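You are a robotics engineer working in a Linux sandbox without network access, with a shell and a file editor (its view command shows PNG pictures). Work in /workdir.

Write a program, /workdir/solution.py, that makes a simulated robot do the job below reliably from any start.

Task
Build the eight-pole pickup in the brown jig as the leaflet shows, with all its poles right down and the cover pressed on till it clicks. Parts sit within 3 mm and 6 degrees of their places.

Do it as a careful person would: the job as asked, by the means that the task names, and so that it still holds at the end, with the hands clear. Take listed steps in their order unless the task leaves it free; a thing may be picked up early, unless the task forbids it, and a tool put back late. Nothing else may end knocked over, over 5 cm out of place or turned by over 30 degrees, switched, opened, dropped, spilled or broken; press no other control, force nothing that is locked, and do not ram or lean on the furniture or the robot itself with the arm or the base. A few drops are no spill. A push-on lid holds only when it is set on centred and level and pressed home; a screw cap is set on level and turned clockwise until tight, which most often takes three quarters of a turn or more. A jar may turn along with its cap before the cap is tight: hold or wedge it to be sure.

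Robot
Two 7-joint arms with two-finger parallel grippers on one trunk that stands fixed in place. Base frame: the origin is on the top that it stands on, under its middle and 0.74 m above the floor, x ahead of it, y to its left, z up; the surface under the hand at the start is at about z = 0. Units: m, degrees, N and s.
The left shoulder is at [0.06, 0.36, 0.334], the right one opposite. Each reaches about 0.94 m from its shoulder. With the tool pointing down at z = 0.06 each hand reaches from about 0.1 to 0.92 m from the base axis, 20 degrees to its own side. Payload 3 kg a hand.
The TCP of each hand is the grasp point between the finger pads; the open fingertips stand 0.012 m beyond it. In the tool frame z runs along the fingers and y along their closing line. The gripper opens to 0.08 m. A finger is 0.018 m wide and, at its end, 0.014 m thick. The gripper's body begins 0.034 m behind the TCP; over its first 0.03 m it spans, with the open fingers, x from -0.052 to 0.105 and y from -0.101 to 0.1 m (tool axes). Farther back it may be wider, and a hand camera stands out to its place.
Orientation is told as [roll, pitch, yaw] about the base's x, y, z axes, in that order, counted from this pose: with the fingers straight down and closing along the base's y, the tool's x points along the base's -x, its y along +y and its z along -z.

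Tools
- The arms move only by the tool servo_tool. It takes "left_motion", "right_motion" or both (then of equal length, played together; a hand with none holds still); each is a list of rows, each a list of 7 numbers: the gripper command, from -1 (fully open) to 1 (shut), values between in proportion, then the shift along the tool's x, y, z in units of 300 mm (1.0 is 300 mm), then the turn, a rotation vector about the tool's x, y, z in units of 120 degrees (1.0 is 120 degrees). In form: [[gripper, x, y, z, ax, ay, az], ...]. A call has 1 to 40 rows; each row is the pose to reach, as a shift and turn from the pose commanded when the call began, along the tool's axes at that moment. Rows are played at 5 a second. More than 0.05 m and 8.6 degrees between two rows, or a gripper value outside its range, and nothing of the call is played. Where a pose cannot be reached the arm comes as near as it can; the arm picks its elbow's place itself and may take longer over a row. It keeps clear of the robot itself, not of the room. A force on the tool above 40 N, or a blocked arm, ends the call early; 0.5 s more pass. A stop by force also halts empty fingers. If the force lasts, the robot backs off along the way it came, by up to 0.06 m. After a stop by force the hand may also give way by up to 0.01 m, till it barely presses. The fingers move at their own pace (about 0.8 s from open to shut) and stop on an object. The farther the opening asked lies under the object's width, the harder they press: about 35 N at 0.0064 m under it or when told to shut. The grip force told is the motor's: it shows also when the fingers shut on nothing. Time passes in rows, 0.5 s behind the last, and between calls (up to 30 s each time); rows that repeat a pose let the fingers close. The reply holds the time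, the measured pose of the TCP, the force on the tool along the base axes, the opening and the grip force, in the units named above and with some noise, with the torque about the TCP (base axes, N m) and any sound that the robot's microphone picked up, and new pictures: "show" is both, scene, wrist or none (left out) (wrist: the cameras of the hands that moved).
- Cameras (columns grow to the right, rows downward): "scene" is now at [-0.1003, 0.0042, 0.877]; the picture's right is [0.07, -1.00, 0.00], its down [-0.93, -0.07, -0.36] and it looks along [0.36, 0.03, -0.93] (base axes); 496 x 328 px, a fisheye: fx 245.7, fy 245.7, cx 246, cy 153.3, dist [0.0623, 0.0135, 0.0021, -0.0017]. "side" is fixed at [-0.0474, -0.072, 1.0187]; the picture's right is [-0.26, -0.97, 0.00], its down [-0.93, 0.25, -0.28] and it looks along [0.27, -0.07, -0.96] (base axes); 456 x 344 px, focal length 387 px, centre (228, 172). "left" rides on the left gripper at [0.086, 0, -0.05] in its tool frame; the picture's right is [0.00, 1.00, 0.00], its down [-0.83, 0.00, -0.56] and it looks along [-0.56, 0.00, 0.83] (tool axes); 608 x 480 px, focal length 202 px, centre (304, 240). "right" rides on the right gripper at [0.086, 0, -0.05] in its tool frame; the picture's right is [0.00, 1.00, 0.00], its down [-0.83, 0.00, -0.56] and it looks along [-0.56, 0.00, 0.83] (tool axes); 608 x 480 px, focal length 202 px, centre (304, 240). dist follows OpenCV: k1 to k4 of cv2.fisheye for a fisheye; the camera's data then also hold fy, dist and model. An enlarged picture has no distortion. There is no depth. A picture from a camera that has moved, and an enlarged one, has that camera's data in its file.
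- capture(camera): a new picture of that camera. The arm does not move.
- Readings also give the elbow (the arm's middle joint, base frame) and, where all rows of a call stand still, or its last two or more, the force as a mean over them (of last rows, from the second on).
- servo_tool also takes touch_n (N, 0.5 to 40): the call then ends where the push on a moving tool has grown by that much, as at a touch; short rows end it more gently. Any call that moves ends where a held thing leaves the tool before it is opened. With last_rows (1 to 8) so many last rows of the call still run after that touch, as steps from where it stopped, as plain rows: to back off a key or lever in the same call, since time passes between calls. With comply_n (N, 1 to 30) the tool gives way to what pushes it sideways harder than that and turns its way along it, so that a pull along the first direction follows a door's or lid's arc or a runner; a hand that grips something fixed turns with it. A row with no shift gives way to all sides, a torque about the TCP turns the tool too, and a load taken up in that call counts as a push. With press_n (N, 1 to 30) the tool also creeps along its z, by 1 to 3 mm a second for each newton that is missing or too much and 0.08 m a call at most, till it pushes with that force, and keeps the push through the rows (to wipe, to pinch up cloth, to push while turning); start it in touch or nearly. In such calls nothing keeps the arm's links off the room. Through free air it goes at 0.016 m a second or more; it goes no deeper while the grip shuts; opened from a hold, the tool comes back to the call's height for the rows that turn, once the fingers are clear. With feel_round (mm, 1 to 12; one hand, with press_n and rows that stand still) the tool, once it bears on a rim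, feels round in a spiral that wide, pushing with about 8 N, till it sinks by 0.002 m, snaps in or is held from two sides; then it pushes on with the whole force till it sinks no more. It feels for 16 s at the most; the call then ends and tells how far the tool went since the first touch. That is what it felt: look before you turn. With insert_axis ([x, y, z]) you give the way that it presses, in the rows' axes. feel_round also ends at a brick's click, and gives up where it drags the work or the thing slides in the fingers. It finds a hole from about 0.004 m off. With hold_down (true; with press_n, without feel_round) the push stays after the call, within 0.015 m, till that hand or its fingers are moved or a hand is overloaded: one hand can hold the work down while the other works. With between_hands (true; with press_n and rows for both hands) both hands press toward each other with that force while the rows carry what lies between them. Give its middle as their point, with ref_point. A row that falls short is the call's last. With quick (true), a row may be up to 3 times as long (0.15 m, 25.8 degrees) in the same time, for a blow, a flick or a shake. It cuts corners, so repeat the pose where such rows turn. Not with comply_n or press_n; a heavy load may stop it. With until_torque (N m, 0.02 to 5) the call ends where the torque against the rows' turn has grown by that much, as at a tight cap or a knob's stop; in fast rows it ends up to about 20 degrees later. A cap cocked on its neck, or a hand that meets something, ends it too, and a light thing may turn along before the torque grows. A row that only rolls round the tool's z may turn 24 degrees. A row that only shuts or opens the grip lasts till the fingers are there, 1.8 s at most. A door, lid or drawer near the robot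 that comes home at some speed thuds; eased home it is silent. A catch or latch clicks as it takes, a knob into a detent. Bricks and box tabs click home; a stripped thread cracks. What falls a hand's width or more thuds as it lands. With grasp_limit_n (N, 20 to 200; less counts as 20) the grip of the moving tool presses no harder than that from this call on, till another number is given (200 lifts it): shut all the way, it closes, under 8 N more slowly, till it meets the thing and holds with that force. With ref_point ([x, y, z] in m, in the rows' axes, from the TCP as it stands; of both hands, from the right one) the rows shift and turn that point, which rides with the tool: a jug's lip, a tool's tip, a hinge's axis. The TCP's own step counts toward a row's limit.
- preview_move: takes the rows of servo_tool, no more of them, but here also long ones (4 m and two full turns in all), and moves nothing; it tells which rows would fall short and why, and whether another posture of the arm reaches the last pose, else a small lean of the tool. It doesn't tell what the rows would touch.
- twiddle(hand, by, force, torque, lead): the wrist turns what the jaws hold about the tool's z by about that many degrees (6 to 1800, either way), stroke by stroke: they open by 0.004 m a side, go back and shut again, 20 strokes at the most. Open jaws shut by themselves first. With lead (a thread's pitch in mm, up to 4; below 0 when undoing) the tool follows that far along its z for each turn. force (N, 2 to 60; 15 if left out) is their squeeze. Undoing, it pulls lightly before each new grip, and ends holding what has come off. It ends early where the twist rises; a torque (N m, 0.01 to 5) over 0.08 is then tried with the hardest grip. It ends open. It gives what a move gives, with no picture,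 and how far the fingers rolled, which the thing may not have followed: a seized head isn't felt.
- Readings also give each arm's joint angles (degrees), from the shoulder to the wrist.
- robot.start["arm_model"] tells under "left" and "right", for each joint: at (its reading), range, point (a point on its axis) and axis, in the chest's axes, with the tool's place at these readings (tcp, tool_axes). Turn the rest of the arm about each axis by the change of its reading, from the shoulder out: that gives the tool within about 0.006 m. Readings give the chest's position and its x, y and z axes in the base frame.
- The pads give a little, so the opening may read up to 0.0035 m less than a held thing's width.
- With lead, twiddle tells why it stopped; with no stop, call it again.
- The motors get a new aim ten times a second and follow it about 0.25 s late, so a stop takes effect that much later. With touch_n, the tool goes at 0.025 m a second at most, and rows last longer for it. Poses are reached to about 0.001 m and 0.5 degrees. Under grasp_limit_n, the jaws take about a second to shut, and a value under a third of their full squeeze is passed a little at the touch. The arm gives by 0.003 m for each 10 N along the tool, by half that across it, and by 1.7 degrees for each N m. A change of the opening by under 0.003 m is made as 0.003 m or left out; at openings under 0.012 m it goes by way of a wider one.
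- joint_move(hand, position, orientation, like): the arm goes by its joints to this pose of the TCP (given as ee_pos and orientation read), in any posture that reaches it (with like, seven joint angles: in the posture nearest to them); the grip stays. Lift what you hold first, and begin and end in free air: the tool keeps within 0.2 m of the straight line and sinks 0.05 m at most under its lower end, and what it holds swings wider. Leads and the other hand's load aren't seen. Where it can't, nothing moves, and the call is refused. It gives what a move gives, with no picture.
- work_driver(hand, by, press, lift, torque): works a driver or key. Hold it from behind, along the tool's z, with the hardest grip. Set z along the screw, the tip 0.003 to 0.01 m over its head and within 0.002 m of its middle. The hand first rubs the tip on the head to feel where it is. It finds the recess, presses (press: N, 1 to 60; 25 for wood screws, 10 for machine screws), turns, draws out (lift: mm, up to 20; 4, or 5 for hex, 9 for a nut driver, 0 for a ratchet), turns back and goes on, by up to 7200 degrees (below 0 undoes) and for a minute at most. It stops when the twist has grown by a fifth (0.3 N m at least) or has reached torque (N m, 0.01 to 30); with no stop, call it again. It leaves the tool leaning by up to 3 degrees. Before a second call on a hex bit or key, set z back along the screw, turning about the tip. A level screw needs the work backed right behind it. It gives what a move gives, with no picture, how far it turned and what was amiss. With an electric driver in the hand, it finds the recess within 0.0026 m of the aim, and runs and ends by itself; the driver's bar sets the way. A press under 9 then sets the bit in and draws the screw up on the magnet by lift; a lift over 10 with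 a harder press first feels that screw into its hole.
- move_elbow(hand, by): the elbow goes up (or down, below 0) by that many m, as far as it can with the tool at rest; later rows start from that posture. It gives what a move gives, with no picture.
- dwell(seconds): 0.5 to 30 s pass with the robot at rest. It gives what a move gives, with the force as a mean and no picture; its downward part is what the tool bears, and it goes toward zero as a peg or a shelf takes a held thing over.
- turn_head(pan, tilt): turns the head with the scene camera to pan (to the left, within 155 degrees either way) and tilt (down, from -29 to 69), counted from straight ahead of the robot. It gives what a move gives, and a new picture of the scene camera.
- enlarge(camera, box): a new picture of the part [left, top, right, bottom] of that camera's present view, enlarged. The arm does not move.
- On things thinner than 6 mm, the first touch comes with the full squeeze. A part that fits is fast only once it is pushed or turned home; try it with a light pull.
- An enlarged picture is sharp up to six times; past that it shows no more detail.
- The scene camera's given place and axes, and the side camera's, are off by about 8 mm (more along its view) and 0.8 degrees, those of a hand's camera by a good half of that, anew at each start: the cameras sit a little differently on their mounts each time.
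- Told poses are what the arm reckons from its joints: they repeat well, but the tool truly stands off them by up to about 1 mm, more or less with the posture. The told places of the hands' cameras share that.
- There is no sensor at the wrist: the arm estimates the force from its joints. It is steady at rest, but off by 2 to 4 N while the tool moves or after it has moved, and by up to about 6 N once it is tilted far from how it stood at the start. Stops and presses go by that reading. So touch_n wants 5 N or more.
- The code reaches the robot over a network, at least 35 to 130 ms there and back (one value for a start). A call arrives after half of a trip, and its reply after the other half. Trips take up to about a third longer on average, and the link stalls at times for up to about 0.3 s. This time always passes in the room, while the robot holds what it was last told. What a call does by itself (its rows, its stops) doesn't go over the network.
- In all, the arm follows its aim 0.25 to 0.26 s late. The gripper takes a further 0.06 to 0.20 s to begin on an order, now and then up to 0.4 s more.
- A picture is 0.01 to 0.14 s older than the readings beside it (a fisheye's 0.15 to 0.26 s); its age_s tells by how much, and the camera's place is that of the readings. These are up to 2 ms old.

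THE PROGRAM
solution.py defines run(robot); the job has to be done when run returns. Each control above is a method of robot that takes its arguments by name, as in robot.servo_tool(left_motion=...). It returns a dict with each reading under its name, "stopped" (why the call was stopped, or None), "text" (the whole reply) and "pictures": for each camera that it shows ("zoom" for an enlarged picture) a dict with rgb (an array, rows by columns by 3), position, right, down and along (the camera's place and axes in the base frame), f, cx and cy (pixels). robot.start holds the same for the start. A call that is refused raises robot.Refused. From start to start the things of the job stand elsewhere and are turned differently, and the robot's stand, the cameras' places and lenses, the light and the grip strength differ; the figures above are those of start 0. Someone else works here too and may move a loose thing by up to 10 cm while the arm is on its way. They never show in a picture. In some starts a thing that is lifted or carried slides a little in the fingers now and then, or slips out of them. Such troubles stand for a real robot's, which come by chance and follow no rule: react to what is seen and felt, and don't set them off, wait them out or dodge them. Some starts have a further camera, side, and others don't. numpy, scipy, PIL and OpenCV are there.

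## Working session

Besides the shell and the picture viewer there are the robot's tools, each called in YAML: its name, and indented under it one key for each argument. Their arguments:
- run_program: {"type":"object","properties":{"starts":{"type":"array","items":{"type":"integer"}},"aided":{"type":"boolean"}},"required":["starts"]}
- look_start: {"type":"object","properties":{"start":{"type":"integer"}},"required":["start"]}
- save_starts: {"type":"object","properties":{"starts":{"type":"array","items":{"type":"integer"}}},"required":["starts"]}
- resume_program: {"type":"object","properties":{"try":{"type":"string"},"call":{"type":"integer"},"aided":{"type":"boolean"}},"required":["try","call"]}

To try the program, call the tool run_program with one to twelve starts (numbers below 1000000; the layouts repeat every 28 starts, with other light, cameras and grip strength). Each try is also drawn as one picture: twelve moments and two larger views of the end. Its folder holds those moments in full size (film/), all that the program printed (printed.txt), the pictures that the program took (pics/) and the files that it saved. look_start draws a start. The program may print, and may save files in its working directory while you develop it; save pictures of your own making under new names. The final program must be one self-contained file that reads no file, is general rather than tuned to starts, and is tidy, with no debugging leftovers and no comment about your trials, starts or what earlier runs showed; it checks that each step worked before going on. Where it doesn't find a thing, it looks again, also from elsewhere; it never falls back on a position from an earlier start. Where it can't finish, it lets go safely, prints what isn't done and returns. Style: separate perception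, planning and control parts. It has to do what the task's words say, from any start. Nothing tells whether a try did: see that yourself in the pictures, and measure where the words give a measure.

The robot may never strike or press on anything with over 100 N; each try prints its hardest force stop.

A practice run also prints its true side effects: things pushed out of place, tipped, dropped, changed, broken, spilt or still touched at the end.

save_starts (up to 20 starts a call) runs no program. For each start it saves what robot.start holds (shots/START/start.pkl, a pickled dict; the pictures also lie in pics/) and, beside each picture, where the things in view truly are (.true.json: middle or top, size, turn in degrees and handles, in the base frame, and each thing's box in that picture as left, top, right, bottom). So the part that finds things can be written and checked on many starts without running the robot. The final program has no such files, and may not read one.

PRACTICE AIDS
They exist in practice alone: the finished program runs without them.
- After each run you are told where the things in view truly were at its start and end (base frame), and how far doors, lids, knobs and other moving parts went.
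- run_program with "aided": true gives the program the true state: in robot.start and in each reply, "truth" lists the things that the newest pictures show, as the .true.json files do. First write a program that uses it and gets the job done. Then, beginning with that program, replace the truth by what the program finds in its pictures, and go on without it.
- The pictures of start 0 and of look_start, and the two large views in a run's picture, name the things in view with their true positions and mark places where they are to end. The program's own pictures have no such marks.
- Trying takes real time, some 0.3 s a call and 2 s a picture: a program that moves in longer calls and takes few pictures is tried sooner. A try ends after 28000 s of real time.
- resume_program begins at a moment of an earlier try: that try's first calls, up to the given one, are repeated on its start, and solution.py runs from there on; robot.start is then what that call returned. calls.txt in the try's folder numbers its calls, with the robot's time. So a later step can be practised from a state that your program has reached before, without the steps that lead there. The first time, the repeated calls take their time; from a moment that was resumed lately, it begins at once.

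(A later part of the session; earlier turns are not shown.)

View /workdir/runs/034_start180/film.png

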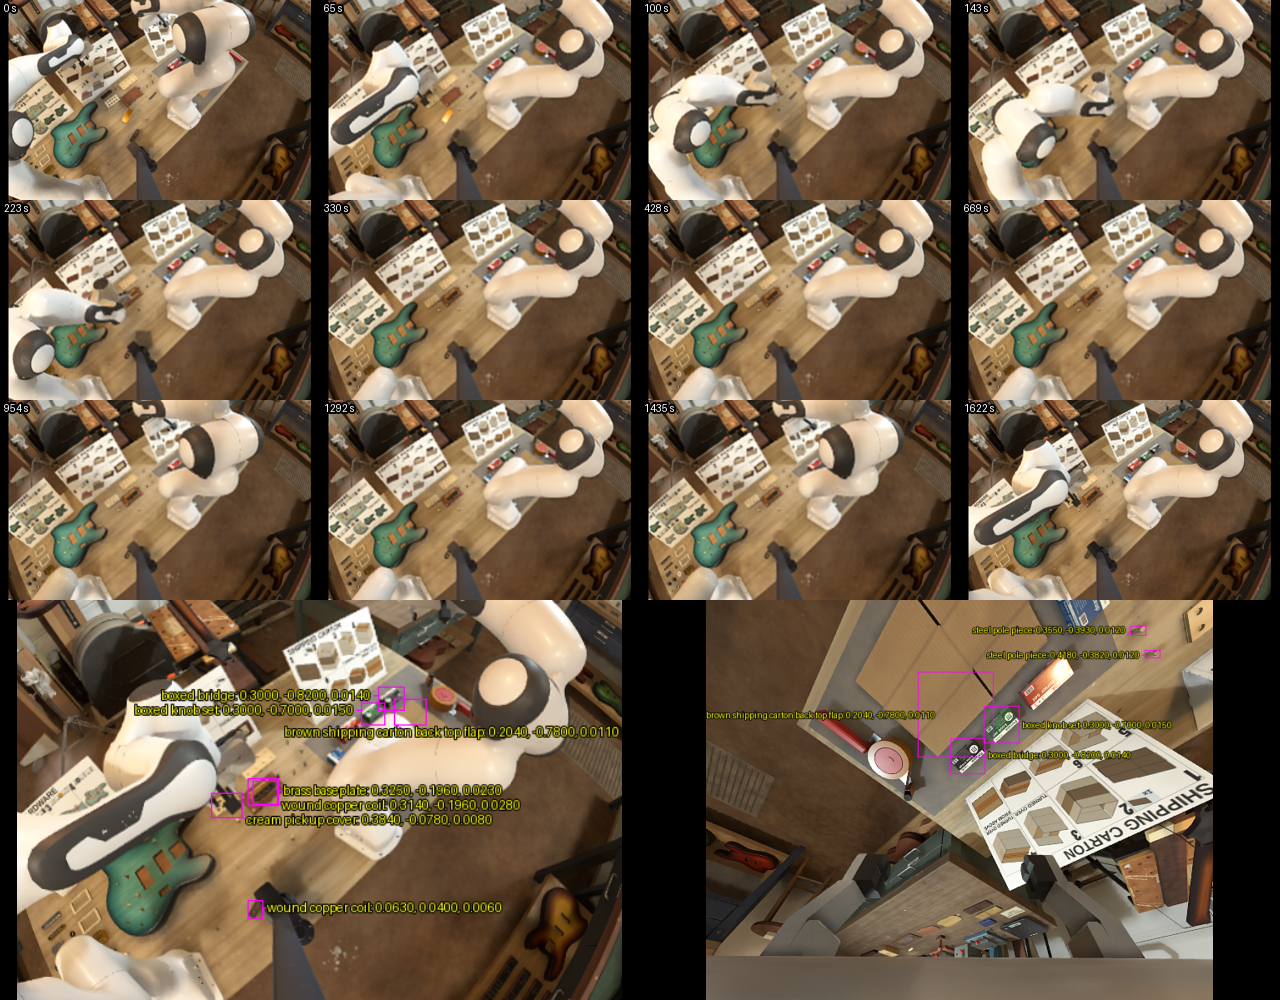

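```bash
cd /workdir; wc -l src/*.py; cmp lib.py solution.py && echo same; cat runs/034_start180/printed.txt | head -60
```

```text
   235 src/10_geometry.py
   201 src/20_parts.py
   164 src/30_vision.py
   553 src/40_survey.py
    86 src/45_inspection.py
    85 src/50_kinematics.py
   548 src/60_planning.py
   207 src/70_control.py
    92 src/75_pilot.py
   314 src/80_task.py
  2485 total
same
Setback: the coil is not where it was.
Setback: no coil is found where it can be taken.
Setback: no coil is found where it can be taken.
Setback: no coil is found where it can be taken.
Setback: no coil is found where it can be taken.
Setback: no coil is found where it can be taken.
Setback: no coil is found where it can be taken.
Setback: no coil is found where it can be taken.
Setback: no coil is found where it can be taken.
Setback: no coil is found where it can be taken.
Setback: no coil is found where it can be taken.
Setback: no coil is found where it can be taken.
Setback: no coil is found where it can be taken.
Setback: no coil is found where it can be taken.
Setback: no coil is found where it can be taken.
Setback: no coil is found where it can be taken.
Setback: no coil is found where it can be taken.
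Setback: no coil is found where it can be taken.
Setback: no coil is found where it can be taken.
Setback: no coil is found where it can be taken.
Setback: no coil is found where it can be taken.
Setback: no coil is found where it can be taken.
Setback: no coil is found where it can be taken.
Setback: no coil is found where it can be taken.
Setback: no coil is found where it can be taken.
Setback: no coil is found where it can be taken.
Setback: no coil is found where it can be taken.
Setback: no coil is found where it can be taken.
Setback: no coil is found where it can be taken.
Setback: no coil is found where it can be taken.
Not put in: coil, pole, pole, pole, pole, pole, pole, pole, pole, cover
```

```bash
cd /workdir; cat src/10_geometry.py src/20_parts.py
```

```text
"""Builds the eight-pole pickup in its jig.

Lengths are in mm and angles in degrees; a pose is a 4 x 4 matrix. The file has
five parts: geometry, perception, planning, control and the task itself.
"""
import contextlib
import functools
import itertools
from dataclasses import dataclass

import cv2
import numpy as np
from scipy import ndimage
from scipy.spatial import ConvexHull
from scipy.spatial.transform import Rotation

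# =============================================================================
# Geometry
# =============================================================================

HANDS = ("left", "right")
UP = np.array([0.0, 0.0, 1.0])
POINTING_DOWN = np.diag([-1.0, 1.0, -1.0])
CORNERS = ((1, 1), (-1, 1), (-1, -1), (1, -1))


def frame(rotation, position):
    pose = np.eye(4)
    pose[:3, :3], pose[:3, 3] = rotation, position
    return pose


def motion(x=0.0, y=0.0, z=0.0, rx=0.0, ry=0.0, rz=0.0):
    """The pose that a shift and a rotation vector lead to."""
    return frame(cv2.Rodrigues(np.radians([rx, ry, rz], dtype=float))[0], (x, y, z))


def motion_of(pose):
    """The six numbers that motion() turns into this pose."""
    return np.r_[pose[:3, 3], Rotation.from_matrix(pose[:3, :3]).as_rotvec(degrees=True)]


def inverse(pose):
    return frame(pose[:3, :3].T, -pose[:3, :3].T @ pose[:3, 3])


def transform(pose, points):
    return np.asarray(points, float) @ pose[:3, :3].T + pose[:3, 3]


def shifted(pose, shift):
    """The pose moved along the base axes."""
    return frame(pose[:3, :3], pose[:3, 3] + shift)


def yaw_of(pose):
    return np.degrees(np.arctan2(pose[1, 0], pose[0, 0]))


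def tilt_of(pose):
    return np.degrees(np.arccos(np.clip(abs(pose[2, 2]), 0, 1)))


def flattened(pose, z=None):
    """The level pose with the same place and yaw."""
    return motion(pose[0, 3], pose[1, 3], pose[2, 3] if z is None else z, rz=yaw_of(pose))


def raised(pose, height):
    return shifted(pose, height * UP)


def tool_pose(x, y, z, yaw=0.0, pitch=0.0, roll=0.0):
    """A tool that points down; a pitch above zero leans the hand away from its camera's side."""
    return motion(x, y, z, rz=yaw) @ motion(ry=pitch) @ motion(rx=roll) @ frame(POINTING_DOWN, (0, 0, 0))


def station_of(tool):
    """The six numbers that tool_pose() turns into this pose."""
    x, y, z = (tool[:3, :3] @ POINTING_DOWN).T
    return np.r_[tool[:3, 3], np.degrees(np.arctan2((x[1], -x[2], y[2]), (x[0], np.hypot(*x[:2]), z[2])))]


def wrapped(angle):
    return (angle + 180) % 360 - 180


def gap_between(a, b):
    """Distance and angle from one pose to another."""
    step = motion_of(inverse(a) @ b)
    return np.linalg.norm(step[:3]), np.linalg.norm(step[3:])


def blend(a, b, share):
    return a @ motion(*(share * motion_of(inverse(a) @ b)))


def unit(vectors):
    vectors = np.asarray(vectors, float)
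    return vectors / np.maximum(np.linalg.norm(vectors, axis=-1, keepdims=True), 1e-9)


def rectangle(half_x, half_y, x=0.0, y=0.0, radius=0.0, pieces=5):
    """Corner points of a rectangle, anticlockwise, with rounded corners if asked."""
    turns = np.linspace(0, np.pi / 2, pieces + 1) if radius else np.zeros(1)
    return np.vstack([np.c_[x + sx * (half_x - radius) + radius * np.cos(turns + k * np.pi / 2),
                            y + sy * (half_y - radius) + radius * np.sin(turns + k * np.pi / 2)]
                      for k, (sx, sy) in enumerate(CORNERS)])


def ring(radius, x=0.0, y=0.0, pieces=16):
    turns = np.arange(pieces) * 2 * np.pi / pieces
    return np.c_[x + radius * np.cos(turns), y + radius * np.sin(turns)]


def distance_to_segment(points, start, end):
    share = ((points - start) @ (end - start) / np.sum((end - start) ** 2)).clip(0, 1)
    return np.linalg.norm(points - start - share[..., None] * (end - start), axis=-1)


class Solid:
    """A convex body, kept as its corners and the planes that bound it."""

    def __init__(self, corners, normals=None):
        self.corners = np.asarray(corners, float)
        if normals is None:
            normals = np.unique(ConvexHull(self.corners).equations[:, :3].round(5), axis=0)
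        self.normals, self.offsets = normals, (self.corners @ normals.T).max(axis=0)
        self.low, self.high = self.corners.min(axis=0), self.corners.max(axis=0)

    @classmethod
    def prism(cls, outline, foot, top):
        return cls([(*corner, z) for corner in outline for z in (foot, top)])

    @classmethod
    def box(cls, xs, ys, zs):
        return cls(list(itertools.product(xs, ys, zs)), np.vstack([np.eye(3), -np.eye(3)]))

    def placed(self, pose):
        return Solid(transform(pose, self.corners), self.normals @ pose[:3, :3].T)

    def swept(self, shift):
        """The room that the body takes up on a straight move."""
        sides = np.cross(self.normals, shift)
        sides = unit(sides[np.linalg.norm(sides, axis=1) > 1e-3])
        return Solid(np.vstack([self.corners, self.corners + shift]), np.vstack([self.normals, sides, -sides]))

    def distance(self, points):
        """A lower bound of the distance to each point; below zero inside."""
        return (points @ self.normals.T - self.offsets).max(axis=-1)

    def separation(self, other):
        """A lower bound of the distance to another body; below zero if they may overlap."""
        return max(((other.corners @ self.normals.T).min(axis=0) - self.offsets).max(),
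                   ((self.corners @ other.normals.T).min(axis=0) - other.offsets).max())

    def may_hide(self, points, eye):
        """False if one of its planes has the eye and all the points well outside."""
        return (np.minimum((points @ self.normals.T).min(axis=0), self.normals @ eye) - self.offsets).max() < 1

    def hides(self, points, eye, margin):
        """Whether the body, grown by the margin, lies between each point and the eye."""
        height = points @ self.normals.T - self.offsets - margin
        slope = (eye - points) @ self.normals.T
        slope[np.abs(slope) < 1e-9] = 1e-9
        crossing = -height / slope
        enter = np.where(slope < 0, crossing, 0.0).max(axis=1).clip(0.0)
        leave = np.where(slope > 0, crossing, 1.0).min(axis=1).clip(None, 1.0)
        return enter < leave


class Shape:
    """What a thing looks like: its edges, its upright rods and the solids that hide them."""

    def __init__(self, name, size, spacing=2.0):
        self.name, self.size, self.spacing = name, np.array(size, float), spacing
        self.hull = Solid.prism(rectangle(size[0] / 2, size[1] / 2), 0, size[2])
        self.points, self.tangents = np.zeros((0, 3)), np.zeros((0, 3))
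        self.solids, self.rods = [], []

    def as_in(self, view):
        """The shape as it was when this view was taken."""
        return self

    def add_line(self, start, end):
        start, end = np.array(start, float), np.array(end, float)
        count = max(1, round(np.linalg.norm(end - start) / self.spacing))
        shares = (np.arange(count)[:, None] + 0.5) / count
        self.points = np.vstack([self.points, start + shares * (end - start)])
        self.tangents = np.vstack([self.tangents, np.tile(unit(end - start), (count, 1))])

    def add_loop(self, outline, z):
        for start, end in zip(outline, np.roll(outline, -1, axis=0)):
            self.add_line((*start, z), (*end, z))

    def add_circle(self, radius, x, y, z, count=16):
        spokes = ring(1.0, pieces=count)
        self.points = np.vstack([self.points, np.c_[(x, y) + radius * spokes, np.full(count, z)]])
        self.tangents = np.vstack([self.tangents, np.c_[-spokes[:, 1], spokes[:, 0], np.zeros(count)]])

    def add_block(self, outline, foot, top, edges=("top",)):
        self.solids.append(Solid.prism(outline, foot, top))
        if "top" in edges:
            self.add_loop(outline, top)
        if "foot" in edges:
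            self.add_loop(outline, foot)
        if "sides" in edges:
            for corner in outline:
                self.add_line((*corner, foot), (*corner, top))

    def add_rod(self, radius, x, y, foot, top):
        self.rods.append((radius, x, y, foot, top))
        self.solids.append(Solid.prism(ring(radius, x, y, 12), foot, top))

    def edges_seen_from(self, eye):
        """Edge points and tangents, with the flanks that the rods show to this eye."""
        points, tangents = [self.points], [self.tangents]
        for radius, x, y, foot, top in self.rods:
            heights = np.linspace(foot, top, round((top - foot) / self.spacing) + 2)[1:-1]
            toward = eye[:2] - (x, y)
            bearing = np.arctan2(toward[1], toward[0])
            spread = np.arccos(min(1.0, radius / max(np.linalg.norm(toward), 1e-6)))
            for turn in (bearing - spread, bearing + spread):
                flank = (x + radius * np.cos(turn), y + radius * np.sin(turn))
                points.append(np.c_[np.tile(flank, (len(heights), 1)), heights])
                tangents.append(np.tile(UP, (len(heights), 1)))
        return np.vstack(points), np.vstack(tangents)

    def resting(self, rx=0.0, ry=0.0):
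        """The pose in which it touches the bench when tilted so, with its middle over the origin."""
        pose = motion(ry=ry) @ motion(rx=rx) @ motion(z=-self.size[2] / 2)
        return raised(pose, -self.hull.placed(pose).low[2])

    def solids_at(self, pose):
        return [solid.placed(pose) for solid in self.solids]


# ----------------------------------------------------------------------------- the things of the job
# Each shape has its origin in the middle of its foot, x along its length and z up.

JIG_TOP = 14.0
HOLE_PLACES = (-28.5, -9.5, 9.5, 28.5)
ROW_PLACES = (-11.8, 11.8)


def jig_shape():
    shape = Shape("jig", (138, 79, 18))
    shape.add_block(rectangle(68.8, 39.5), 0, JIG_TOP, edges=())
    shape.add_loop(rectangle(68.8, 39.5), JIG_TOP - 0.3)
    for side in (-1, 1):
        shape.add_block(rectangle(2.83, 30.07, side * 48.85), JIG_TOP, 16.85, edges=("top", "foot"))
    for sx, sy in CORNERS:
        shape.add_block(rectangle(14.92, 2.76, sx * 31.1, sy * 27.31), JIG_TOP, 16.85, edges=("top", "foot"))
        shape.add_block(ring(3.2, sx * 61.1, sy * 30.0, 8), JIG_TOP, 18.0, edges=())
        shape.add_circle(5.17, sx * 61.1, sy * 30.0, 15.15)
    return shape


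def baseplate_shape():
    shape = Shape("baseplate", (89.6, 46.6, 18))
    shape.add_block(rectangle(44.75, 23.35), 0, 2.2, edges=("top", "foot"))
    for side in (-1, 1):
        shape.add_block(rectangle(44.8, 2.52, 0, side * 20.75), 2.2, 8.0, edges=("top", "sides"))
        shape.add_block(rectangle(1.35, 5.8, side * 35.3), 2.2, 6.9)
    for sx, sy in CORNERS:
        shape.add_rod(1.5, sx * 40.25, sy * 11.8, 2.2, 15.0)
        shape.add_block(rectangle(1.93, 1.08, sx * 19.0, sy * 7.8), 2.2, 6.05)
    return shape


def magnet_shape():
    shape = Shape("magnet", (65.6, 11.8, 6), spacing=1.5)
    shape.add_block(rectangle(32.75, 5.87), 0, 5.95, edges=("top", "foot", "sides"))
    return shape


def coil_shape():
    shape = Shape("coil", (89, 22.5, 12))
    flange = rectangle(44.5, 11.25, radius=9.0)
    shape.add_block(flange, 0, 1.05, edges=("top", "foot"))
    shape.add_block(flange, 10.95, 12.0, edges=("top", "foot"))
    shape.add_block(rectangle(37, 10.3, radius=9.0, pieces=3), 1.05, 10.95, edges=())
    for x in HOLE_PLACES:
        shape.add_circle(5.17, x, 0, 12.0)
    for side in (-1, 1):
        shape.add_circle(2.12, side * 40.27, 0, 12.0, count=10)
    shape.hull = Solid.prism(rectangle(44.5, 11.25, radius=9.0, pieces=2), 0, 12)
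    return shape


@functools.lru_cache(maxsize=None)
def coil_face(filled):
    """The top of a built coil, with the heads of the poles in these holes."""
    shape = Shape("coil", COIL.size, spacing=3.0)
    shape.add_loop(rectangle(44.5, 11.25, radius=9.0), 12.0)
    for x in HOLE_PLACES:
        if x in filled:
            shape.add_circle(3.98, x, 0, 18.2, count=14)
        else:
            shape.add_circle(5.17, x, 0, 12.0, count=40)
    for side in (-1, 1):
        shape.add_circle(2.12, side * 40.27, 0, 12.0, count=20)
    return shape


def pole_head():
    """What shows of a pole in its seat."""
    shape = Shape("pole", (9.5, 9.5, 24), spacing=0.8)
    shape.add_rod(4.75, 0, 0, 19.0, 22.8)
    shape.add_circle(3.98, 0, 0, 24.0, count=36)
    return shape


def pole_shape():
    shape = Shape("pole", (9.5, 9.5, 24), spacing=2.4)
    shape.add_rod(4.75, 0, 0, 1.2, 22.8)
    shape.add_circle(3.98, 0, 0, 24.0, count=40)
    shape.add_circle(4.75, 0, 0, 1.2, count=36)
    shape.hull = Solid.prism(ring(4.75, pieces=12), 0, 24)
    return shape


def fallen_pole_shape():
    """What shows of a pole that lies or leans."""
    shape = Shape("pole", (9.5, 9.5, 24), spacing=1.0)
    shape.add_rod(4.75, 0, 0, 1.2, 22.8)
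    shape.hull = POLE.hull
    shape.solids = [Solid([(*point, z) for radius, z in ((3.98, 0), (4.75, 1.2), (4.75, 22.8), (3.98, 24))
                           for point in ring(radius)])]
    for z in (0.0, 24.0):
        shape.add_circle(3.98, 0, 0, z, count=30)
    return shape


def pole_end():
    shape = Shape("pole", (9.5, 9.5, 24))
    shape.add_circle(3.98, 0, 0, 24.0, count=40)
    return shape


def cover_shape():
    shape = Shape("cover", (94.6, 51.4, 16))
    shape.add_block(rectangle(47.3, 25.65, radius=3.2, pieces=2), 0, 15.5, edges=("foot",))
    shape.add_loop(rectangle(46.75, 25.2, radius=2.6, pieces=2), 16.0)
    for x, y in itertools.product(HOLE_PLACES, ROW_PLACES):
        shape.add_circle(5.7, x, y, 16.0)
    return shape


def rack_shape():
    shape = Shape("rack", (130, 61.6, 10))
    shape.add_block(rectangle(64.9, 30.8), 0, 10.0, edges=("top", "foot"))
    for x, y in itertools.product((-48, -16, 16, 48), (-16, 16)):
        shape.add_circle(5.4, x, y, 10.0)
    return shape


def box_shape(length, width, height):
    shape = Shape("box", (length, width, height))
    shape.add_block(rectangle(length / 2, width / 2), 0, height, edges=("top", "foot", "sides"))
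    return shape


def leaflet_shape():
    """A card that stands like a tent, with its printed face towards -x."""
    shape = Shape("leaflet", (193, 420, 265), spacing=12.0)
    shape.hull = Solid([(x, y, z) for y in (-210, 210) for x, z in ((-96.5, 0), (0, 265), (96.5, 0))])
    shape.solids.append(shape.hull)
    shape.add_line((-96.5, -210, 0), (-96.5, 210, 0))
    for y in (-210, 210):
        shape.add_line((-96.5, y, 0), (0, y, 265))
    return shape


JIG, BASEPLATE, MAGNET = jig_shape(), baseplate_shape(), magnet_shape()
COIL, POLE, COVER = coil_shape(), pole_shape(), cover_shape()
POLE_HEAD, POLE_END, FALLEN_POLE = pole_head(), pole_end(), fallen_pole_shape()
RACK, LEAFLET = rack_shape(), leaflet_shape()
BOXES = (box_shape(90, 52, 36), box_shape(100, 50, 34))

PARTS = ((BASEPLATE, 1), (MAGNET, 1), (COIL, 2), (POLE, 8), (COVER, 1))
LYING_POLE = POLE.resting(ry=90)


# ----------------------------------------------------------------------------- the hand, in the tool frame

WIDE_OPEN = 80.0
FINGERTIP = 12.0
CAMERA_MOUNT = frame(np.array([[0, 1, 0], unit([-0.8265, 0, -0.563]), unit([-0.563, 0, 0.8265])]).T, (86, 0, -50))

# Edges of one finger that face the camera; y counts from the face of its pad.
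FINGER_EDGES = (((8.84, 9.40, 9.61), (9.10, 9.33, -5.62)), ((8.69, 14.30, 9.47), (8.87, 14.35, -5.80)),
                ((8.13, 0.19, 10.17), (8.17, 9.20, 10.33)), ((10.51, 7.95, -5.97), (-8.69, 7.97, -5.95)),
                ((-8.84, 0.44, -5.28), (-8.71, 8.18, -5.56)), ((9.30, 15.85, -6.64), (10.36, 25.65, -23.13)),
                ((-8.79, 7.87, -5.79), (-9.92, 15.38, -18.81)), ((10.47, 25.14, -23.26), (10.44, 25.21, -35.26)))

FINGER_SOLIDS = (
    Solid.box((-9, 9), (0, 14.4), (-6, FINGERTIP - 0.5)),
    Solid([(sx * x, y, z) for sx in (-1, 1) for x, y, z in
           ((9.5, 8, -6), (9.5, 15.9, -6), (10.5, 25.7, -23), (10.5, 25.7, -35), (10.5, 12, -35))]))

BODY_SOLIDS = (
    Solid([(sx * x, sy * y, z) for sx, sy in CORNERS for x, y, z in ((20, 102, -34), (31, 104, -90), (31, 104, -112))]),
    Solid([(x, sy * 20, z) for sy in (-1, 1) for x, z in ((70, -42), (106, -46), (112, -85), (20, -112), (20, -80))]),
    Solid.box((-55, -15), (-20, 20), (-82, -42)),
    Solid.prism(ring(46, pieces=8), -262, -112),
    Solid.prism(ring(88, pieces=8), -157, -118))

TRUNK = Solid.prism(ring(50), 0, 340)
ROBOT_COLUMNS = [TRUNK, *(Solid.prism(ring(88, 60, y), 0, 340) for y in (-360, 360))]


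@functools.lru_cache(maxsize=64)
def finger_solids(opening):
    return [solid.placed(motion(y=side * opening / 2, rz=90 - 90 * side))
            for side in (-1, 1) for solid in FINGER_SOLIDS]


def hand_solids(opening):
    return [*finger_solids(opening), *BODY_SOLIDS]


class Fingers:
    """The edges of both fingers, at the opening that each view was taken with."""

    @staticmethod
    @functools.lru_cache(maxsize=8)
    def at(opening):
        shape = Shape("fingers", (18, opening + 50, 45), spacing=0.8)
        for side, edge in itertools.product((-1, 1), np.array(FINGER_EDGES)):
            start, end = (edge + (0, opening / 2, 0)) * (1, side, 1)
            shape.add_line(start + 0.08 * (end - start), end + 0.08 * (start - end))
        return shape

    def as_in(self, view):
        return self.at(view.opening)
```

```bash
cd /workdir; cat src/30_vision.py; sed -n 1,280p src/40_survey.py
```

```text
# =============================================================================
# Perception: pictures and edge fitting
# =============================================================================

LINEAR_LIGHT = np.float32((np.arange(256) / 128) ** 2.2)  # in linear light, blur does not shift an edge


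class View:
    """A picture with the pose of the camera that took it."""

    def __init__(self, picture, pose, screens=(), opening=80.0):
        self.rgb = np.ascontiguousarray(picture["rgb"])
        self.focal = float(picture["f"])
        self.centre = np.array([picture["cx"], picture["cy"]], float) - 0.5
        self.pose, self.screens, self.opening = pose, list(screens), opening

    @property
    def eye(self):
        return self.pose[:3, 3]

    def project(self, points):
        local = (points - self.eye) @ self.pose[:3, :3]
        return self.centre + self.focal * local[..., :2] / np.maximum(local[..., 2:], 1e-3)

    def holds(self, pixels, border=4.0):
        rows, columns = self.rgb.shape[:2]
        return ((pixels >= border) & (pixels <= (columns - 1 - border, rows - 1 - border))).all(axis=-1)

    def sees(self, points, screens=()):
        """Which points lie in the picture and are hidden neither by the hand nor by the screens."""
        seen = self.holds(self.project(points))
        if not seen.any():
            return seen
        for solid, margin in [*((solid, 0.8) for solid in self.screens), *((solid, -0.15) for solid in screens)]:
            if seen.any() and solid.may_hide(points, self.eye):
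                seen[seen] = ~solid.hides(points[seen], self.eye, margin)
        return seen

    def window(self, pixels, margin):
        """The part of the picture round these pixels, and its corner."""
        size = np.array(self.rgb.shape[1::-1])
        low = np.clip(pixels.min(axis=0) - margin, 0, size - 8).astype(int)
        high = np.clip(pixels.max(axis=0) + margin, low + 8, size).astype(int)
        return self.rgb[low[1]:high[1], low[0]:high[0]], low


def edge_field(rgb, blur=0.0, faint=1.8):
    """Edge directions as doubled angles, of length near one on any clear edge."""
    smooth = cv2.GaussianBlur(rgb.astype(np.float32), (0, 0), 0.9)
    dx, dy = (cv2.Sobel(smooth, -1, *order, scale=1 / 8) for order in ((1, 0), (0, 1)))
    doubled = np.dstack([(dx * dx - dy * dy).mean(axis=2), (2 * dx * dy).mean(axis=2)])
    strength = np.hypot(doubled[..., 0], doubled[..., 1])
    ridge = strength / (cv2.dilate(strength, np.ones((5, 5))) + 1e-6)
    field = doubled * (ridge / (strength + faint ** 2))[..., None]
    return cv2.GaussianBlur(field, (0, 0), blur) if blur else field


def sample(image, pixels, method=cv2.INTER_LINEAR):
    return cv2.remap(image, np.ascontiguousarray(pixels, np.float32), None, method, borderMode=cv2.BORDER_REPLICATE)


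class Outline:
    """The edge points of a posed shape that one view shows, and how they move with the pose."""

    def __init__(self, view, shape, pose, screens=()):
        local, tangents = shape.edges_seen_from(transform(inverse(pose), view.eye))
        points = transform(pose, local)
        seen = view.sees(points, [*shape.solids_at(pose), *screens])
        self.view, self.index, self.points = view, np.flatnonzero(seen), points[seen]
        self.pixels = view.project(self.points)
        self.along = unit(view.project(self.points + 0.05 * tangents[seen] @ pose[:3, :3].T) - self.pixels)
        self.across = self.along[:, ::-1] * (-1, 1)
        axes = pose[:3, :3].T
        speeds = np.concatenate([np.broadcast_to(axes, (len(self.points), 3, 3)),
                                 np.radians(np.cross(axes, (self.points - pose[:3, 3])[:, None]))], axis=1)
        self.flow = (view.project(self.points[:, None] + 0.01 * speeds) - self.pixels[:, None]).swapaxes(1, 2) / 0.01

    def scores(self, steps, blur):
        """Summed agreement with the picture's edges, for each small motion of the shape."""
        farthest = (np.abs(self.flow) @ np.abs(steps).max(axis=0)).max()
        rgb, corner = self.view.window(self.pixels, farthest + 3 * blur + 6)
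        field, (nx, ny) = edge_field(rgb, blur), np.float32(self.across.T)
        flow = np.float32(np.dstack([self.flow, self.pixels - corner]))
        scores = []
        for batch in np.array_split(np.float32(np.c_[steps, np.ones(len(steps))]), 1 + len(steps) // 2000):
            values = sample(field, np.dstack([flow[:, 0] @ batch.T, flow[:, 1] @ batch.T]))
            scores.append((nx * nx - ny * ny) @ values[..., 0] + (2 * nx * ny) @ values[..., 1])
        return np.concatenate(scores)

    def offsets(self, reach, faint=1.2):
        """How far across each point the likeliest edge lies, in pixels, and how clear it is (0 to 1)."""
        steps = np.arange(-reach - 1.5, reach + 1.6, 0.5)
        rgb, corner = self.view.window(self.pixels, reach + 10)
        light = cv2.GaussianBlur(cv2.LUT(rgb, LINEAR_LIGHT), (0, 0), 0.8)
        line = self.pixels[:, None] - corner + steps[None, :, None] * self.across[:, None]
        profile = sum(sample(light, line + side * self.along[:, None], cv2.INTER_CUBIC) for side in (-1.5, 0, 1.5)) / 3
        slope = np.sqrt(((profile[:, 2:] - profile[:, :-2]) ** 2).mean(axis=2))
        level = ndimage.uniform_filter1d(profile.mean(axis=2), 7, axis=1, mode="nearest")[:, 2:-2]
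        before, here, after = slope[:, :-2], slope[:, 1:-1], slope[:, 2:]
        contrast = 58 * here / (level.clip(0) + 0.02) ** 0.545
        clarity = np.where((here >= before) & (here > after), contrast ** 2 / (contrast ** 2 + 9 * faint ** 2), 0.0)
        places = steps[2:-2] + 0.25 * (before - after) / np.minimum(before - 2 * here + after, -1e-9)
        merit = np.where(clarity > 0, clarity * np.exp(-0.5 * (places.clip(-99, 99) / (0.6 * reach)) ** 2), 0.0)
        best = (np.arange(len(merit)), merit.argmax(axis=1))
        return np.where(clarity[best] > 0, places[best], 0.0), clarity[best]


@dataclass
class Fit:
    pose: np.ndarray
    support: float = 0.0
    count: int = 0


def outlines_of(shape, pose, views, screens):
    outlines = [Outline(view, shape.as_in(view), pose, screens) for view in views]
    return [outline for outline in outlines if len(outline.pixels) >= 6]


def search(shape, pose, views, span, screens=(), keep=3):
    """The best few poses on a grid round this one; span is its half size in the shape's own axes."""
    outlines = outlines_of(shape, pose, views, screens)
    if not outlines:
        return []
    speed = np.sqrt(np.mean(np.vstack([(outline.flow ** 2).sum(axis=1) for outline in outlines]), axis=0))
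    travel, blur = np.asarray(span, float) * speed, 1.0
    while np.prod(2 * np.floor(travel / (1.5 * blur) + 0.5) + 1) > 12000:
        blur += 0.5
    axes = [np.linspace(-half, half, 2 * count + 1) if count else np.zeros(1)
            for half, count in zip(span, np.floor(travel / (1.5 * blur) + 0.5).astype(int))]
    steps = np.stack(np.meshgrid(*axes, indexing="ij"), axis=-1)
    scores = sum(outline.scores(steps.reshape(-1, 6), blur) for outline in outlines).reshape(steps.shape[:-1])
    peaks = np.argwhere(scores == ndimage.maximum_filter(scores, 3, mode="nearest"))
    peaks = sorted(map(tuple, peaks), key=lambda peak: -scores[peak])[:keep]
    return [pose @ motion(*steps[peak]) for peak in peaks]


def refine(shape, pose, views, anchor, leeway, screens=()):
    """Draws the shape onto the edges near it; leeway says how far it may stray from the anchor."""
    stiffness = np.diag(1 / np.maximum(leeway, 1e-3) ** 2)
    for reach, tolerance in ((4.0, 2.0), (3.0, 1.0), (2.0, 0.6), (2.0, 0.5)):
        outlines = outlines_of(shape, pose, views, screens)
        if not outlines:
            return Fit(pose)
        slopes = np.vstack([np.einsum("ni,nij->nj", outline.across, outline.flow) for outline in outlines])
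        offsets, clarity = np.hstack([outline.offsets(reach) for outline in outlines])
        astray, step = motion_of(inverse(anchor) @ pose), np.zeros(6)
        for _ in range(4):
            weights = clarity / (1 + ((offsets - slopes @ step) / tolerance) ** 2)
            normal = (slopes.T * weights) @ slopes + stiffness
            step = np.linalg.solve(normal, slopes.T @ (weights * offsets) - stiffness @ astray)
        pose = pose @ motion(*step)
    support = np.mean(clarity * np.exp(-0.5 * ((offsets - slopes @ step) / 0.7) ** 2))
    return Fit(pose, float(support), len(offsets))


def locate(shape, guess, views, span, leeway=None, screens=()):
    """The pose near the guess that explains the pictures best."""
    leeway = np.asarray(span if leeway is None else leeway, float)
    starts = [guess, *search(shape, guess, views, span, screens)]
    fits = [refine(shape, start, views, guess, leeway, screens) for start in starts]
    return max(fits, key=lambda fit: fit.support * np.sqrt(fit.count))


# ----------------------------------------------------------------------------- finding things on the bench

WORK_AREA = ((50, -700), (510, 50))
GUITAR_HEIGHT, GUITAR_FITTINGS = 45.0, 72.0
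HIGHEST_HEAP = 64.0
HEADINGS = 12


@dataclass(eq=False)
class Thing:
    shape: Shape
    pose: np.ndarray
    support: float = 1.0
    mate: "Thing" = None

    @property
    def place(self):
        return transform(self.pose, (0, 0, self.shape.size[2] / 2))

    @property
    def has_fallen(self):
        """Whether it rests otherwise than on its foot on the bench."""
        return tilt_of(self.pose) > 2.5 or self.pose[2, 3] > 2

    @property
    def lies(self):
        """Whether it is a pole that lies or leans."""
        return self.shape is POLE and tilt_of(self.pose) > 25

    @property
    def hull(self):
        return self.shape.hull.placed(self.pose)

    @property
    def solids(self):
        return self.shape.solids_at(self.pose)


@dataclass(eq=False)
class Seat:
    """The place of a part, counted from the thing that it goes on or into."""
    shape: Shape
    mate: Thing
    offset: np.ndarray

    @property
    def pose(self):
        return self.mate.pose @ self.offset

    def holds(self, thing):
        """Whether the part is in this seat, right down or not."""
        offset = transform(inverse(self.pose), thing.place) - (0, 0, self.shape.size[2] / 2)
        skew = 0 if self.shape is POLE else abs(wrapped(2 * yaw_of(inverse(self.pose) @ thing.pose))) / 2
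        return thing.shape is self.shape and np.all(np.abs(offset) < (4, 4, 12)) and max(skew, tilt_of(thing.pose)) < 9


def likenesses(shape, pose):
    """The poses in which a thing is the same as in this one."""
    if not Thing(shape, pose).lies:
        return [pose @ motion(rz=turn) for turn in range(0, 360, 15 if shape is POLE else 180)]
    middle = transform(pose, (0, 0, 12))
    return [motion(*middle, rz=np.degrees(np.arctan2(y, x))) @ motion(ry=np.degrees(np.arccos(z))) @ motion(z=-12)
            for x, y, z in (pose[:3, 2], -pose[:3, 2])]


def nearest_likeness(shape, pose, other):
    return min(likenesses(shape, pose), key=lambda likeness: gap_between(likeness, other)[1])


def joined(tiles):
    """Rows of adjoining pictures as one, with their exposures evened out."""
    def matched(tile, edge, neighbour):
        return tile * np.median((neighbour + 1) / (edge + 1), axis=0)

    rows = []
    for row in tiles:
        strip = row[0].astype(np.float32)
        for tile in row[1:]:
            strip = np.hstack([strip, matched(tile, tile[:, :2].mean(axis=1), strip[:, -2:].mean(axis=1))])
        rows.append(matched(strip, strip[:2].mean(axis=0), rows[-1][-2:].mean(axis=0)) if rows else strip)
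    return np.vstack(rows).clip(0, 255).astype(np.uint8)


class TopView:
    """A stretch of the bench as the given views show it from above, at any height."""

    def __init__(self, views, low, high, step=1.0):
        self.views, self.low, self.step = views, np.array(low, float), step
        self.cells = tuple(np.ceil((np.array(high) - low) / step).astype(int))
        self._fields = {}

    def points(self, z, stride=1):
        xs, ys = (self.low[k] + self.step * np.arange(0, self.cells[k], stride) for k in (0, 1))
        return np.stack(np.broadcast_arrays(xs[:, None], ys[None, :], float(z)), axis=-1)

    def picture(self, view, z, fineness=1):
        """The view's colours on this plane."""
        step = self.step / fineness
        corner = self.low - (self.step - step) / 2
        plane = np.array([[0, step, corner[0]], [step, 0, corner[1]], [0, 0, z]]) - np.outer(view.eye, (0, 0, 1))
        lens = np.array([[view.focal, 0, view.centre[0]], [0, view.focal, view.centre[1]], [0, 0, 1]])
        return cv2.warpPerspective(view.rgb, lens @ view.pose[:3, :3].T @ plane,
                                   (self.cells[1] * fineness, self.cells[0] * fineness),
                                   flags=cv2.INTER_LINEAR | cv2.WARP_INVERSE_MAP, borderMode=cv2.BORDER_REPLICATE)

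    def shown(self, view, z):
        points = self.points(z, 4)
        seen = view.sees(points.reshape(-1, 3)).reshape(points.shape[:2])
        return np.kron(ndimage.minimum_filter(seen, 2), np.ones((4, 4), bool))[:self.cells[0], :self.cells[1]]

    def field(self, z):
        """Edge directions on this plane, as complex doubled angles, averaged over the views."""
        if z not in self._fields:
            total, count = np.zeros((*self.cells, 2), np.float32), np.zeros(self.cells, np.float32)
            for view in self.views:
                shown = self.shown(view, z)
                field = cv2.resize(edge_field(self.picture(view, z, 2)), self.cells[::-1], interpolation=cv2.INTER_AREA)
                total += field * shown[..., None]
                count += shown
            self._fields[z] = (total[..., 0] - 1j * total[..., 1]) / -np.maximum(count, min(2, len(self.views)))
        return self._fields[z]

    def relief(self, solids):
        """The height of the tallest of these solids over each cell."""
        heights = np.zeros(self.cells, np.float32)
        for solid in sorted(solids, key=lambda solid: solid.high[2]):
            cells = ((solid.corners[:, 1::-1] - self.low[::-1]) / self.step).round().astype(np.int32)
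            cv2.fillConvexPoly(heights, cv2.convexHull(cells), float(solid.high[2]))
        return heights

    def edge_volume(self, levels, relief, border):
        """How well an edge of each heading fits at these levels, where they are over the relief."""
        volume = np.zeros((HEADINGS, len(levels), *np.add(self.cells, 2 * border)), np.int16)
        headings = np.exp(-2j * np.pi * np.arange(HEADINGS) / HEADINGS)[:, None, None]
        for k, z in enumerate(self.step * levels):
            field = ndimage.gaussian_filter(self.field(z), 0.8) * (z > relief + 2)
            volume[:, k, border:-border, border:-border] = 150 * (field * headings).real
        return volume

    def likely_poses(self, shape, rests, rise, count, solids):
        """Where the shape's edges match best: resting in one of these ways, at any yaw and up to so high."""
        stencils = [stencil for rest in rests for stencil in stencils_of(shape, rest, self.step, 60 if rise else 160)]
        cells, relief = np.vstack([stencil[1] for stencil in stencils]), self.relief(solids)
        bottom, top = cells[:, 2].min(), min(cells[:, 2].max() + int(rise / self.step), int(HIGHEST_HEAP / self.step))
        border = np.abs(cells[:, :2]).max()
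        volume = self.edge_volume(np.arange(bottom, top + 1), relief, border)
        best, choice = np.zeros(self.cells), np.zeros((2, *self.cells), int)
        for index, (pose, cells, headings) in enumerate(stencils):
            lifts = np.arange(min(top - cells[:, 2].max(), int(rise / self.step)) + 1)
            score = np.zeros((len(lifts), *self.cells), np.int16)
            for (x, y, z), heading in zip(cells + (border, border, -bottom), headings) if len(lifts) else ():
                score += volume[heading, z:z + len(lifts), x:x + self.cells[0], y:y + self.cells[1]]
            score *= relief < Thing(shape, pose).place[2] + self.step * lifts[:, None, None]
            better = score.max(axis=0, initial=0) / len(cells) > best
            if better.any():
                best[better] = score[:, better].max(axis=0) / len(cells)
                choice[0, better], choice[1, better] = index, score[:, better].argmax(axis=0)
        return [shifted(stencils[choice[0][peak]][0], self.step * np.r_[peak, choice[1][peak]] + (*self.low, 0))
                for peak in peaks_of(best, int(min(1.2 * shape.size[1], 26) / self.step), count)]


def peaks_of(scores, size, count):
    peaks = np.argwhere((scores == ndimage.maximum_filter(scores, size)) & (scores > 0))
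    return sorted(map(tuple, peaks), key=lambda peak: -scores[peak])[:count]


def stencils_of(shape, rest, step, most):
    """For each yaw: the shape's pose, the cells of the edges that it shows from above, and their headings."""
    eye = np.array([1.0, 1.0, 5000.0])
    local, tangents = shape.edges_seen_from(transform(inverse(rest), eye))
    points, tangents = transform(rest, local), tangents @ rest[:3, :3].T
    seen = (np.abs(tangents[:, 2]) < 0.9) & (local[:, 2] > 0.3 * local[:, 2].max())
    for solid in shape.solids_at(rest):
        seen &= ~solid.hides(points, eye, -0.15)
    chosen = np.flatnonzero(seen)[np.linspace(0, seen.sum() - 1, min(seen.sum(), most)).astype(int)]
    points, headings = points[chosen], np.degrees(np.arctan2(tangents[chosen, 1], tangents[chosen, 0]))
    radius = np.hypot(*points[:, :2].T).max()
    for yaw in np.linspace(0, 180, int(np.pi * radius / 2 / step) if radius > 6 else 1, endpoint=False):
        turn = motion(rz=yaw)
        yield (turn @ rest, (transform(turn, points) / step).round().astype(int),
               ((headings + yaw + 90) * HEADINGS / 180).round().astype(int) % HEADINGS)


def on_table(pose, shift, turn, height=0.5):
    """Span or leeway, in a resting thing's own axes, for a shift and a turn on the table."""
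    upright = np.abs(pose[2, :3])
    return np.r_[shift + (height - shift) * upright, 0.02 + turn * upright]


def near(things, pose, shape):
    """Those things that may hide a shape at this pose."""
    return [thing for thing in things if thing.hull.distance(pose[:3, 3]) < 50 + shape.size[0] / 2]


def solids_of(things):
    return [solid for thing in things for solid in thing.solids]


def trusted(fit, shape):
    """The support of a fit, less where little of the shape shows."""
    return fit.support * min(1.0, fit.count / len(shape.points))


def upright_fit(shape, guess, views, shift, things):
    turn = 0.0 if shape is POLE else 3.0
    fit = locate(shape, guess, views, on_table(guess, shift, turn / 2, 0), on_table(guess, 2, turn),
                 [thing.hull for thing in near(things, guess, shape)])
    return Thing(shape, flattened(fit.pose, 0.0), trusted(fit, shape))


def fallen_fit(shape, guess, views, shift, things):
    looks, swings = FALLEN_POLE if shape is POLE else shape, np.degrees(1.5 * shift / shape.size[1::-1]).clip(0, 15)
    span, fit = np.r_[np.full(3, shift), (14, 14, 0.02) if shape is POLE else (*swings, 3)], Fit(guess)
    for share in (1.0, 0.4):
        fit = locate(looks, fit.pose, views, share * span, 2 * span, solids_of(near(things, guess, shape)))
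    level = tilt_of(fit.pose) < (12 if shape is POLE else 3) and fit.pose[2, 3] < 2
    return Thing(shape, flattened(fit.pose, 0.0) if level else fit.pose, trusted(fit, looks))


def bar_kernel(heading, along, across):
    """Averages over the cells whose distances along and across this heading lie within the given bounds."""
    points = np.moveaxis(np.mgrid[-20:21, -20:21], 0, -1) @ motion(rz=heading)[:2, :2]
    low, high = np.array([along, across]).T
    kernel = (np.minimum(np.abs(points) - low, high - np.abs(points)) + 0.5).clip(0, 1).prod(axis=-1)
    return np.float32(kernel / kernel.sum())


def lying_pole_scores(top, ground):
    """The best heading of a lying pole at each cell and its score: a pole is greyer than the bench and has a streak."""
    points = top.points(0)
    points[..., 2] = ground + 6.5
    shown = [top.shown(view, 7) for view in top.views]
    shares = np.float32(shown / np.maximum(np.sum(shown, axis=0), 2))
    colours = [np.log(sample(cv2.GaussianBlur(np.float32(view.rgb), (0, 0), 0.9), view.project(points)) + 12)
               for view in top.views]
    greyness = sum(share * (colour[..., 2] - colour[..., 0]) for share, colour in zip(shares, colours))
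    headings, scores = np.arange(0, 180, 10), []
    for heading in headings:
        flanks, streak = 3 * motion(rz=heading)[1::-1, 1], 0
        for share, colour in zip(shares, colours):
            blue = np.ascontiguousarray(colour[..., 2])
            beside = (cv2.warpAffine(blue, np.c_[np.eye(2), side * flanks], blue.shape[::-1],
                                     borderMode=cv2.BORDER_REPLICATE) for side in (-1, 1))
            ridge = (2 * (blue - np.maximum(*beside))).clip(0, 1)
            streak += share * cv2.dilate(ridge, np.uint8(bar_kernel(heading, (-1, 0.1), (-1, 2.1))[17:24, 17:24] > 0))
        inside = bar_kernel(heading, (-1, 11), (-1, 3.5))
        around = (bar_kernel(heading, (-1, 11), (6, 9)) + bar_kernel(heading, (13.5, 17), (-1, 3.5))) / 2
        line = bar_kernel(heading, (-1, 10.5), (-1, 1.5)) - bar_kernel(heading, (14.5, 19), (-1, 1.5))
        grey = cv2.filter2D(greyness, -1, inside - around).clip(None, 0.25)
        scores.append(0.5 * cv2.filter2D(streak, -1, line) + 0.6 * grey)
    return headings[np.argmax(scores, axis=0)], np.max(scores, axis=0)


def pole_ends(top, solids, count):
    """The centres of those level discs over the solids that are most like the end of a pole."""
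    spokes = np.add.outer(np.arange(-6, 7), 1j * np.arange(-6, 7))
    kernel = np.exp(-0.5 * (np.abs(spokes) - 4.1) ** 2 + 2j * np.angle(spokes))
    levels, relief = np.arange(14.0, HIGHEST_HEAP, 2), ndimage.maximum_filter(top.relief(solids), 3)
    scores = np.array([sum(cv2.filter2D(part(top.field(z)), -1, part(kernel)) for part in (np.real, np.imag))
                       * (z > relief + 3) for z in levels])
    return [np.r_[top.low + peak[1:], levels[peak[0]]] for peak in peaks_of(scores, 7, count)]


class Search:
    """Proposes parts from one round of pictures, apart from the things that the bench has already."""

    def __init__(self, bench, views, earlier):
        self.bench, self.views, self.earlier = bench, views, earlier
        self.obstacles = [*(leaflet.hull for leaflet in bench.leaflets), *bench.guitar, *ROBOT_COLUMNS]
        self.top = functools.lru_cache(maxsize=3)(lambda reach, step: TopView(views, *bench.area(reach), step))

    def upright(self, shape, count, reach):
        """Things that stand on the bench."""
        top, things = self.top(reach, 1.0 if shape.size[1] < 15 else 2.0), self.bench.things
        guesses = top.likely_poses(shape, [np.eye(4)], 0, 6 + 4 * count,
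                                   [*(thing.hull for thing in things), *self.obstacles])
        return [upright_fit(shape, guess, self.views, 1.5 * top.step, things) for guess in guesses]
```

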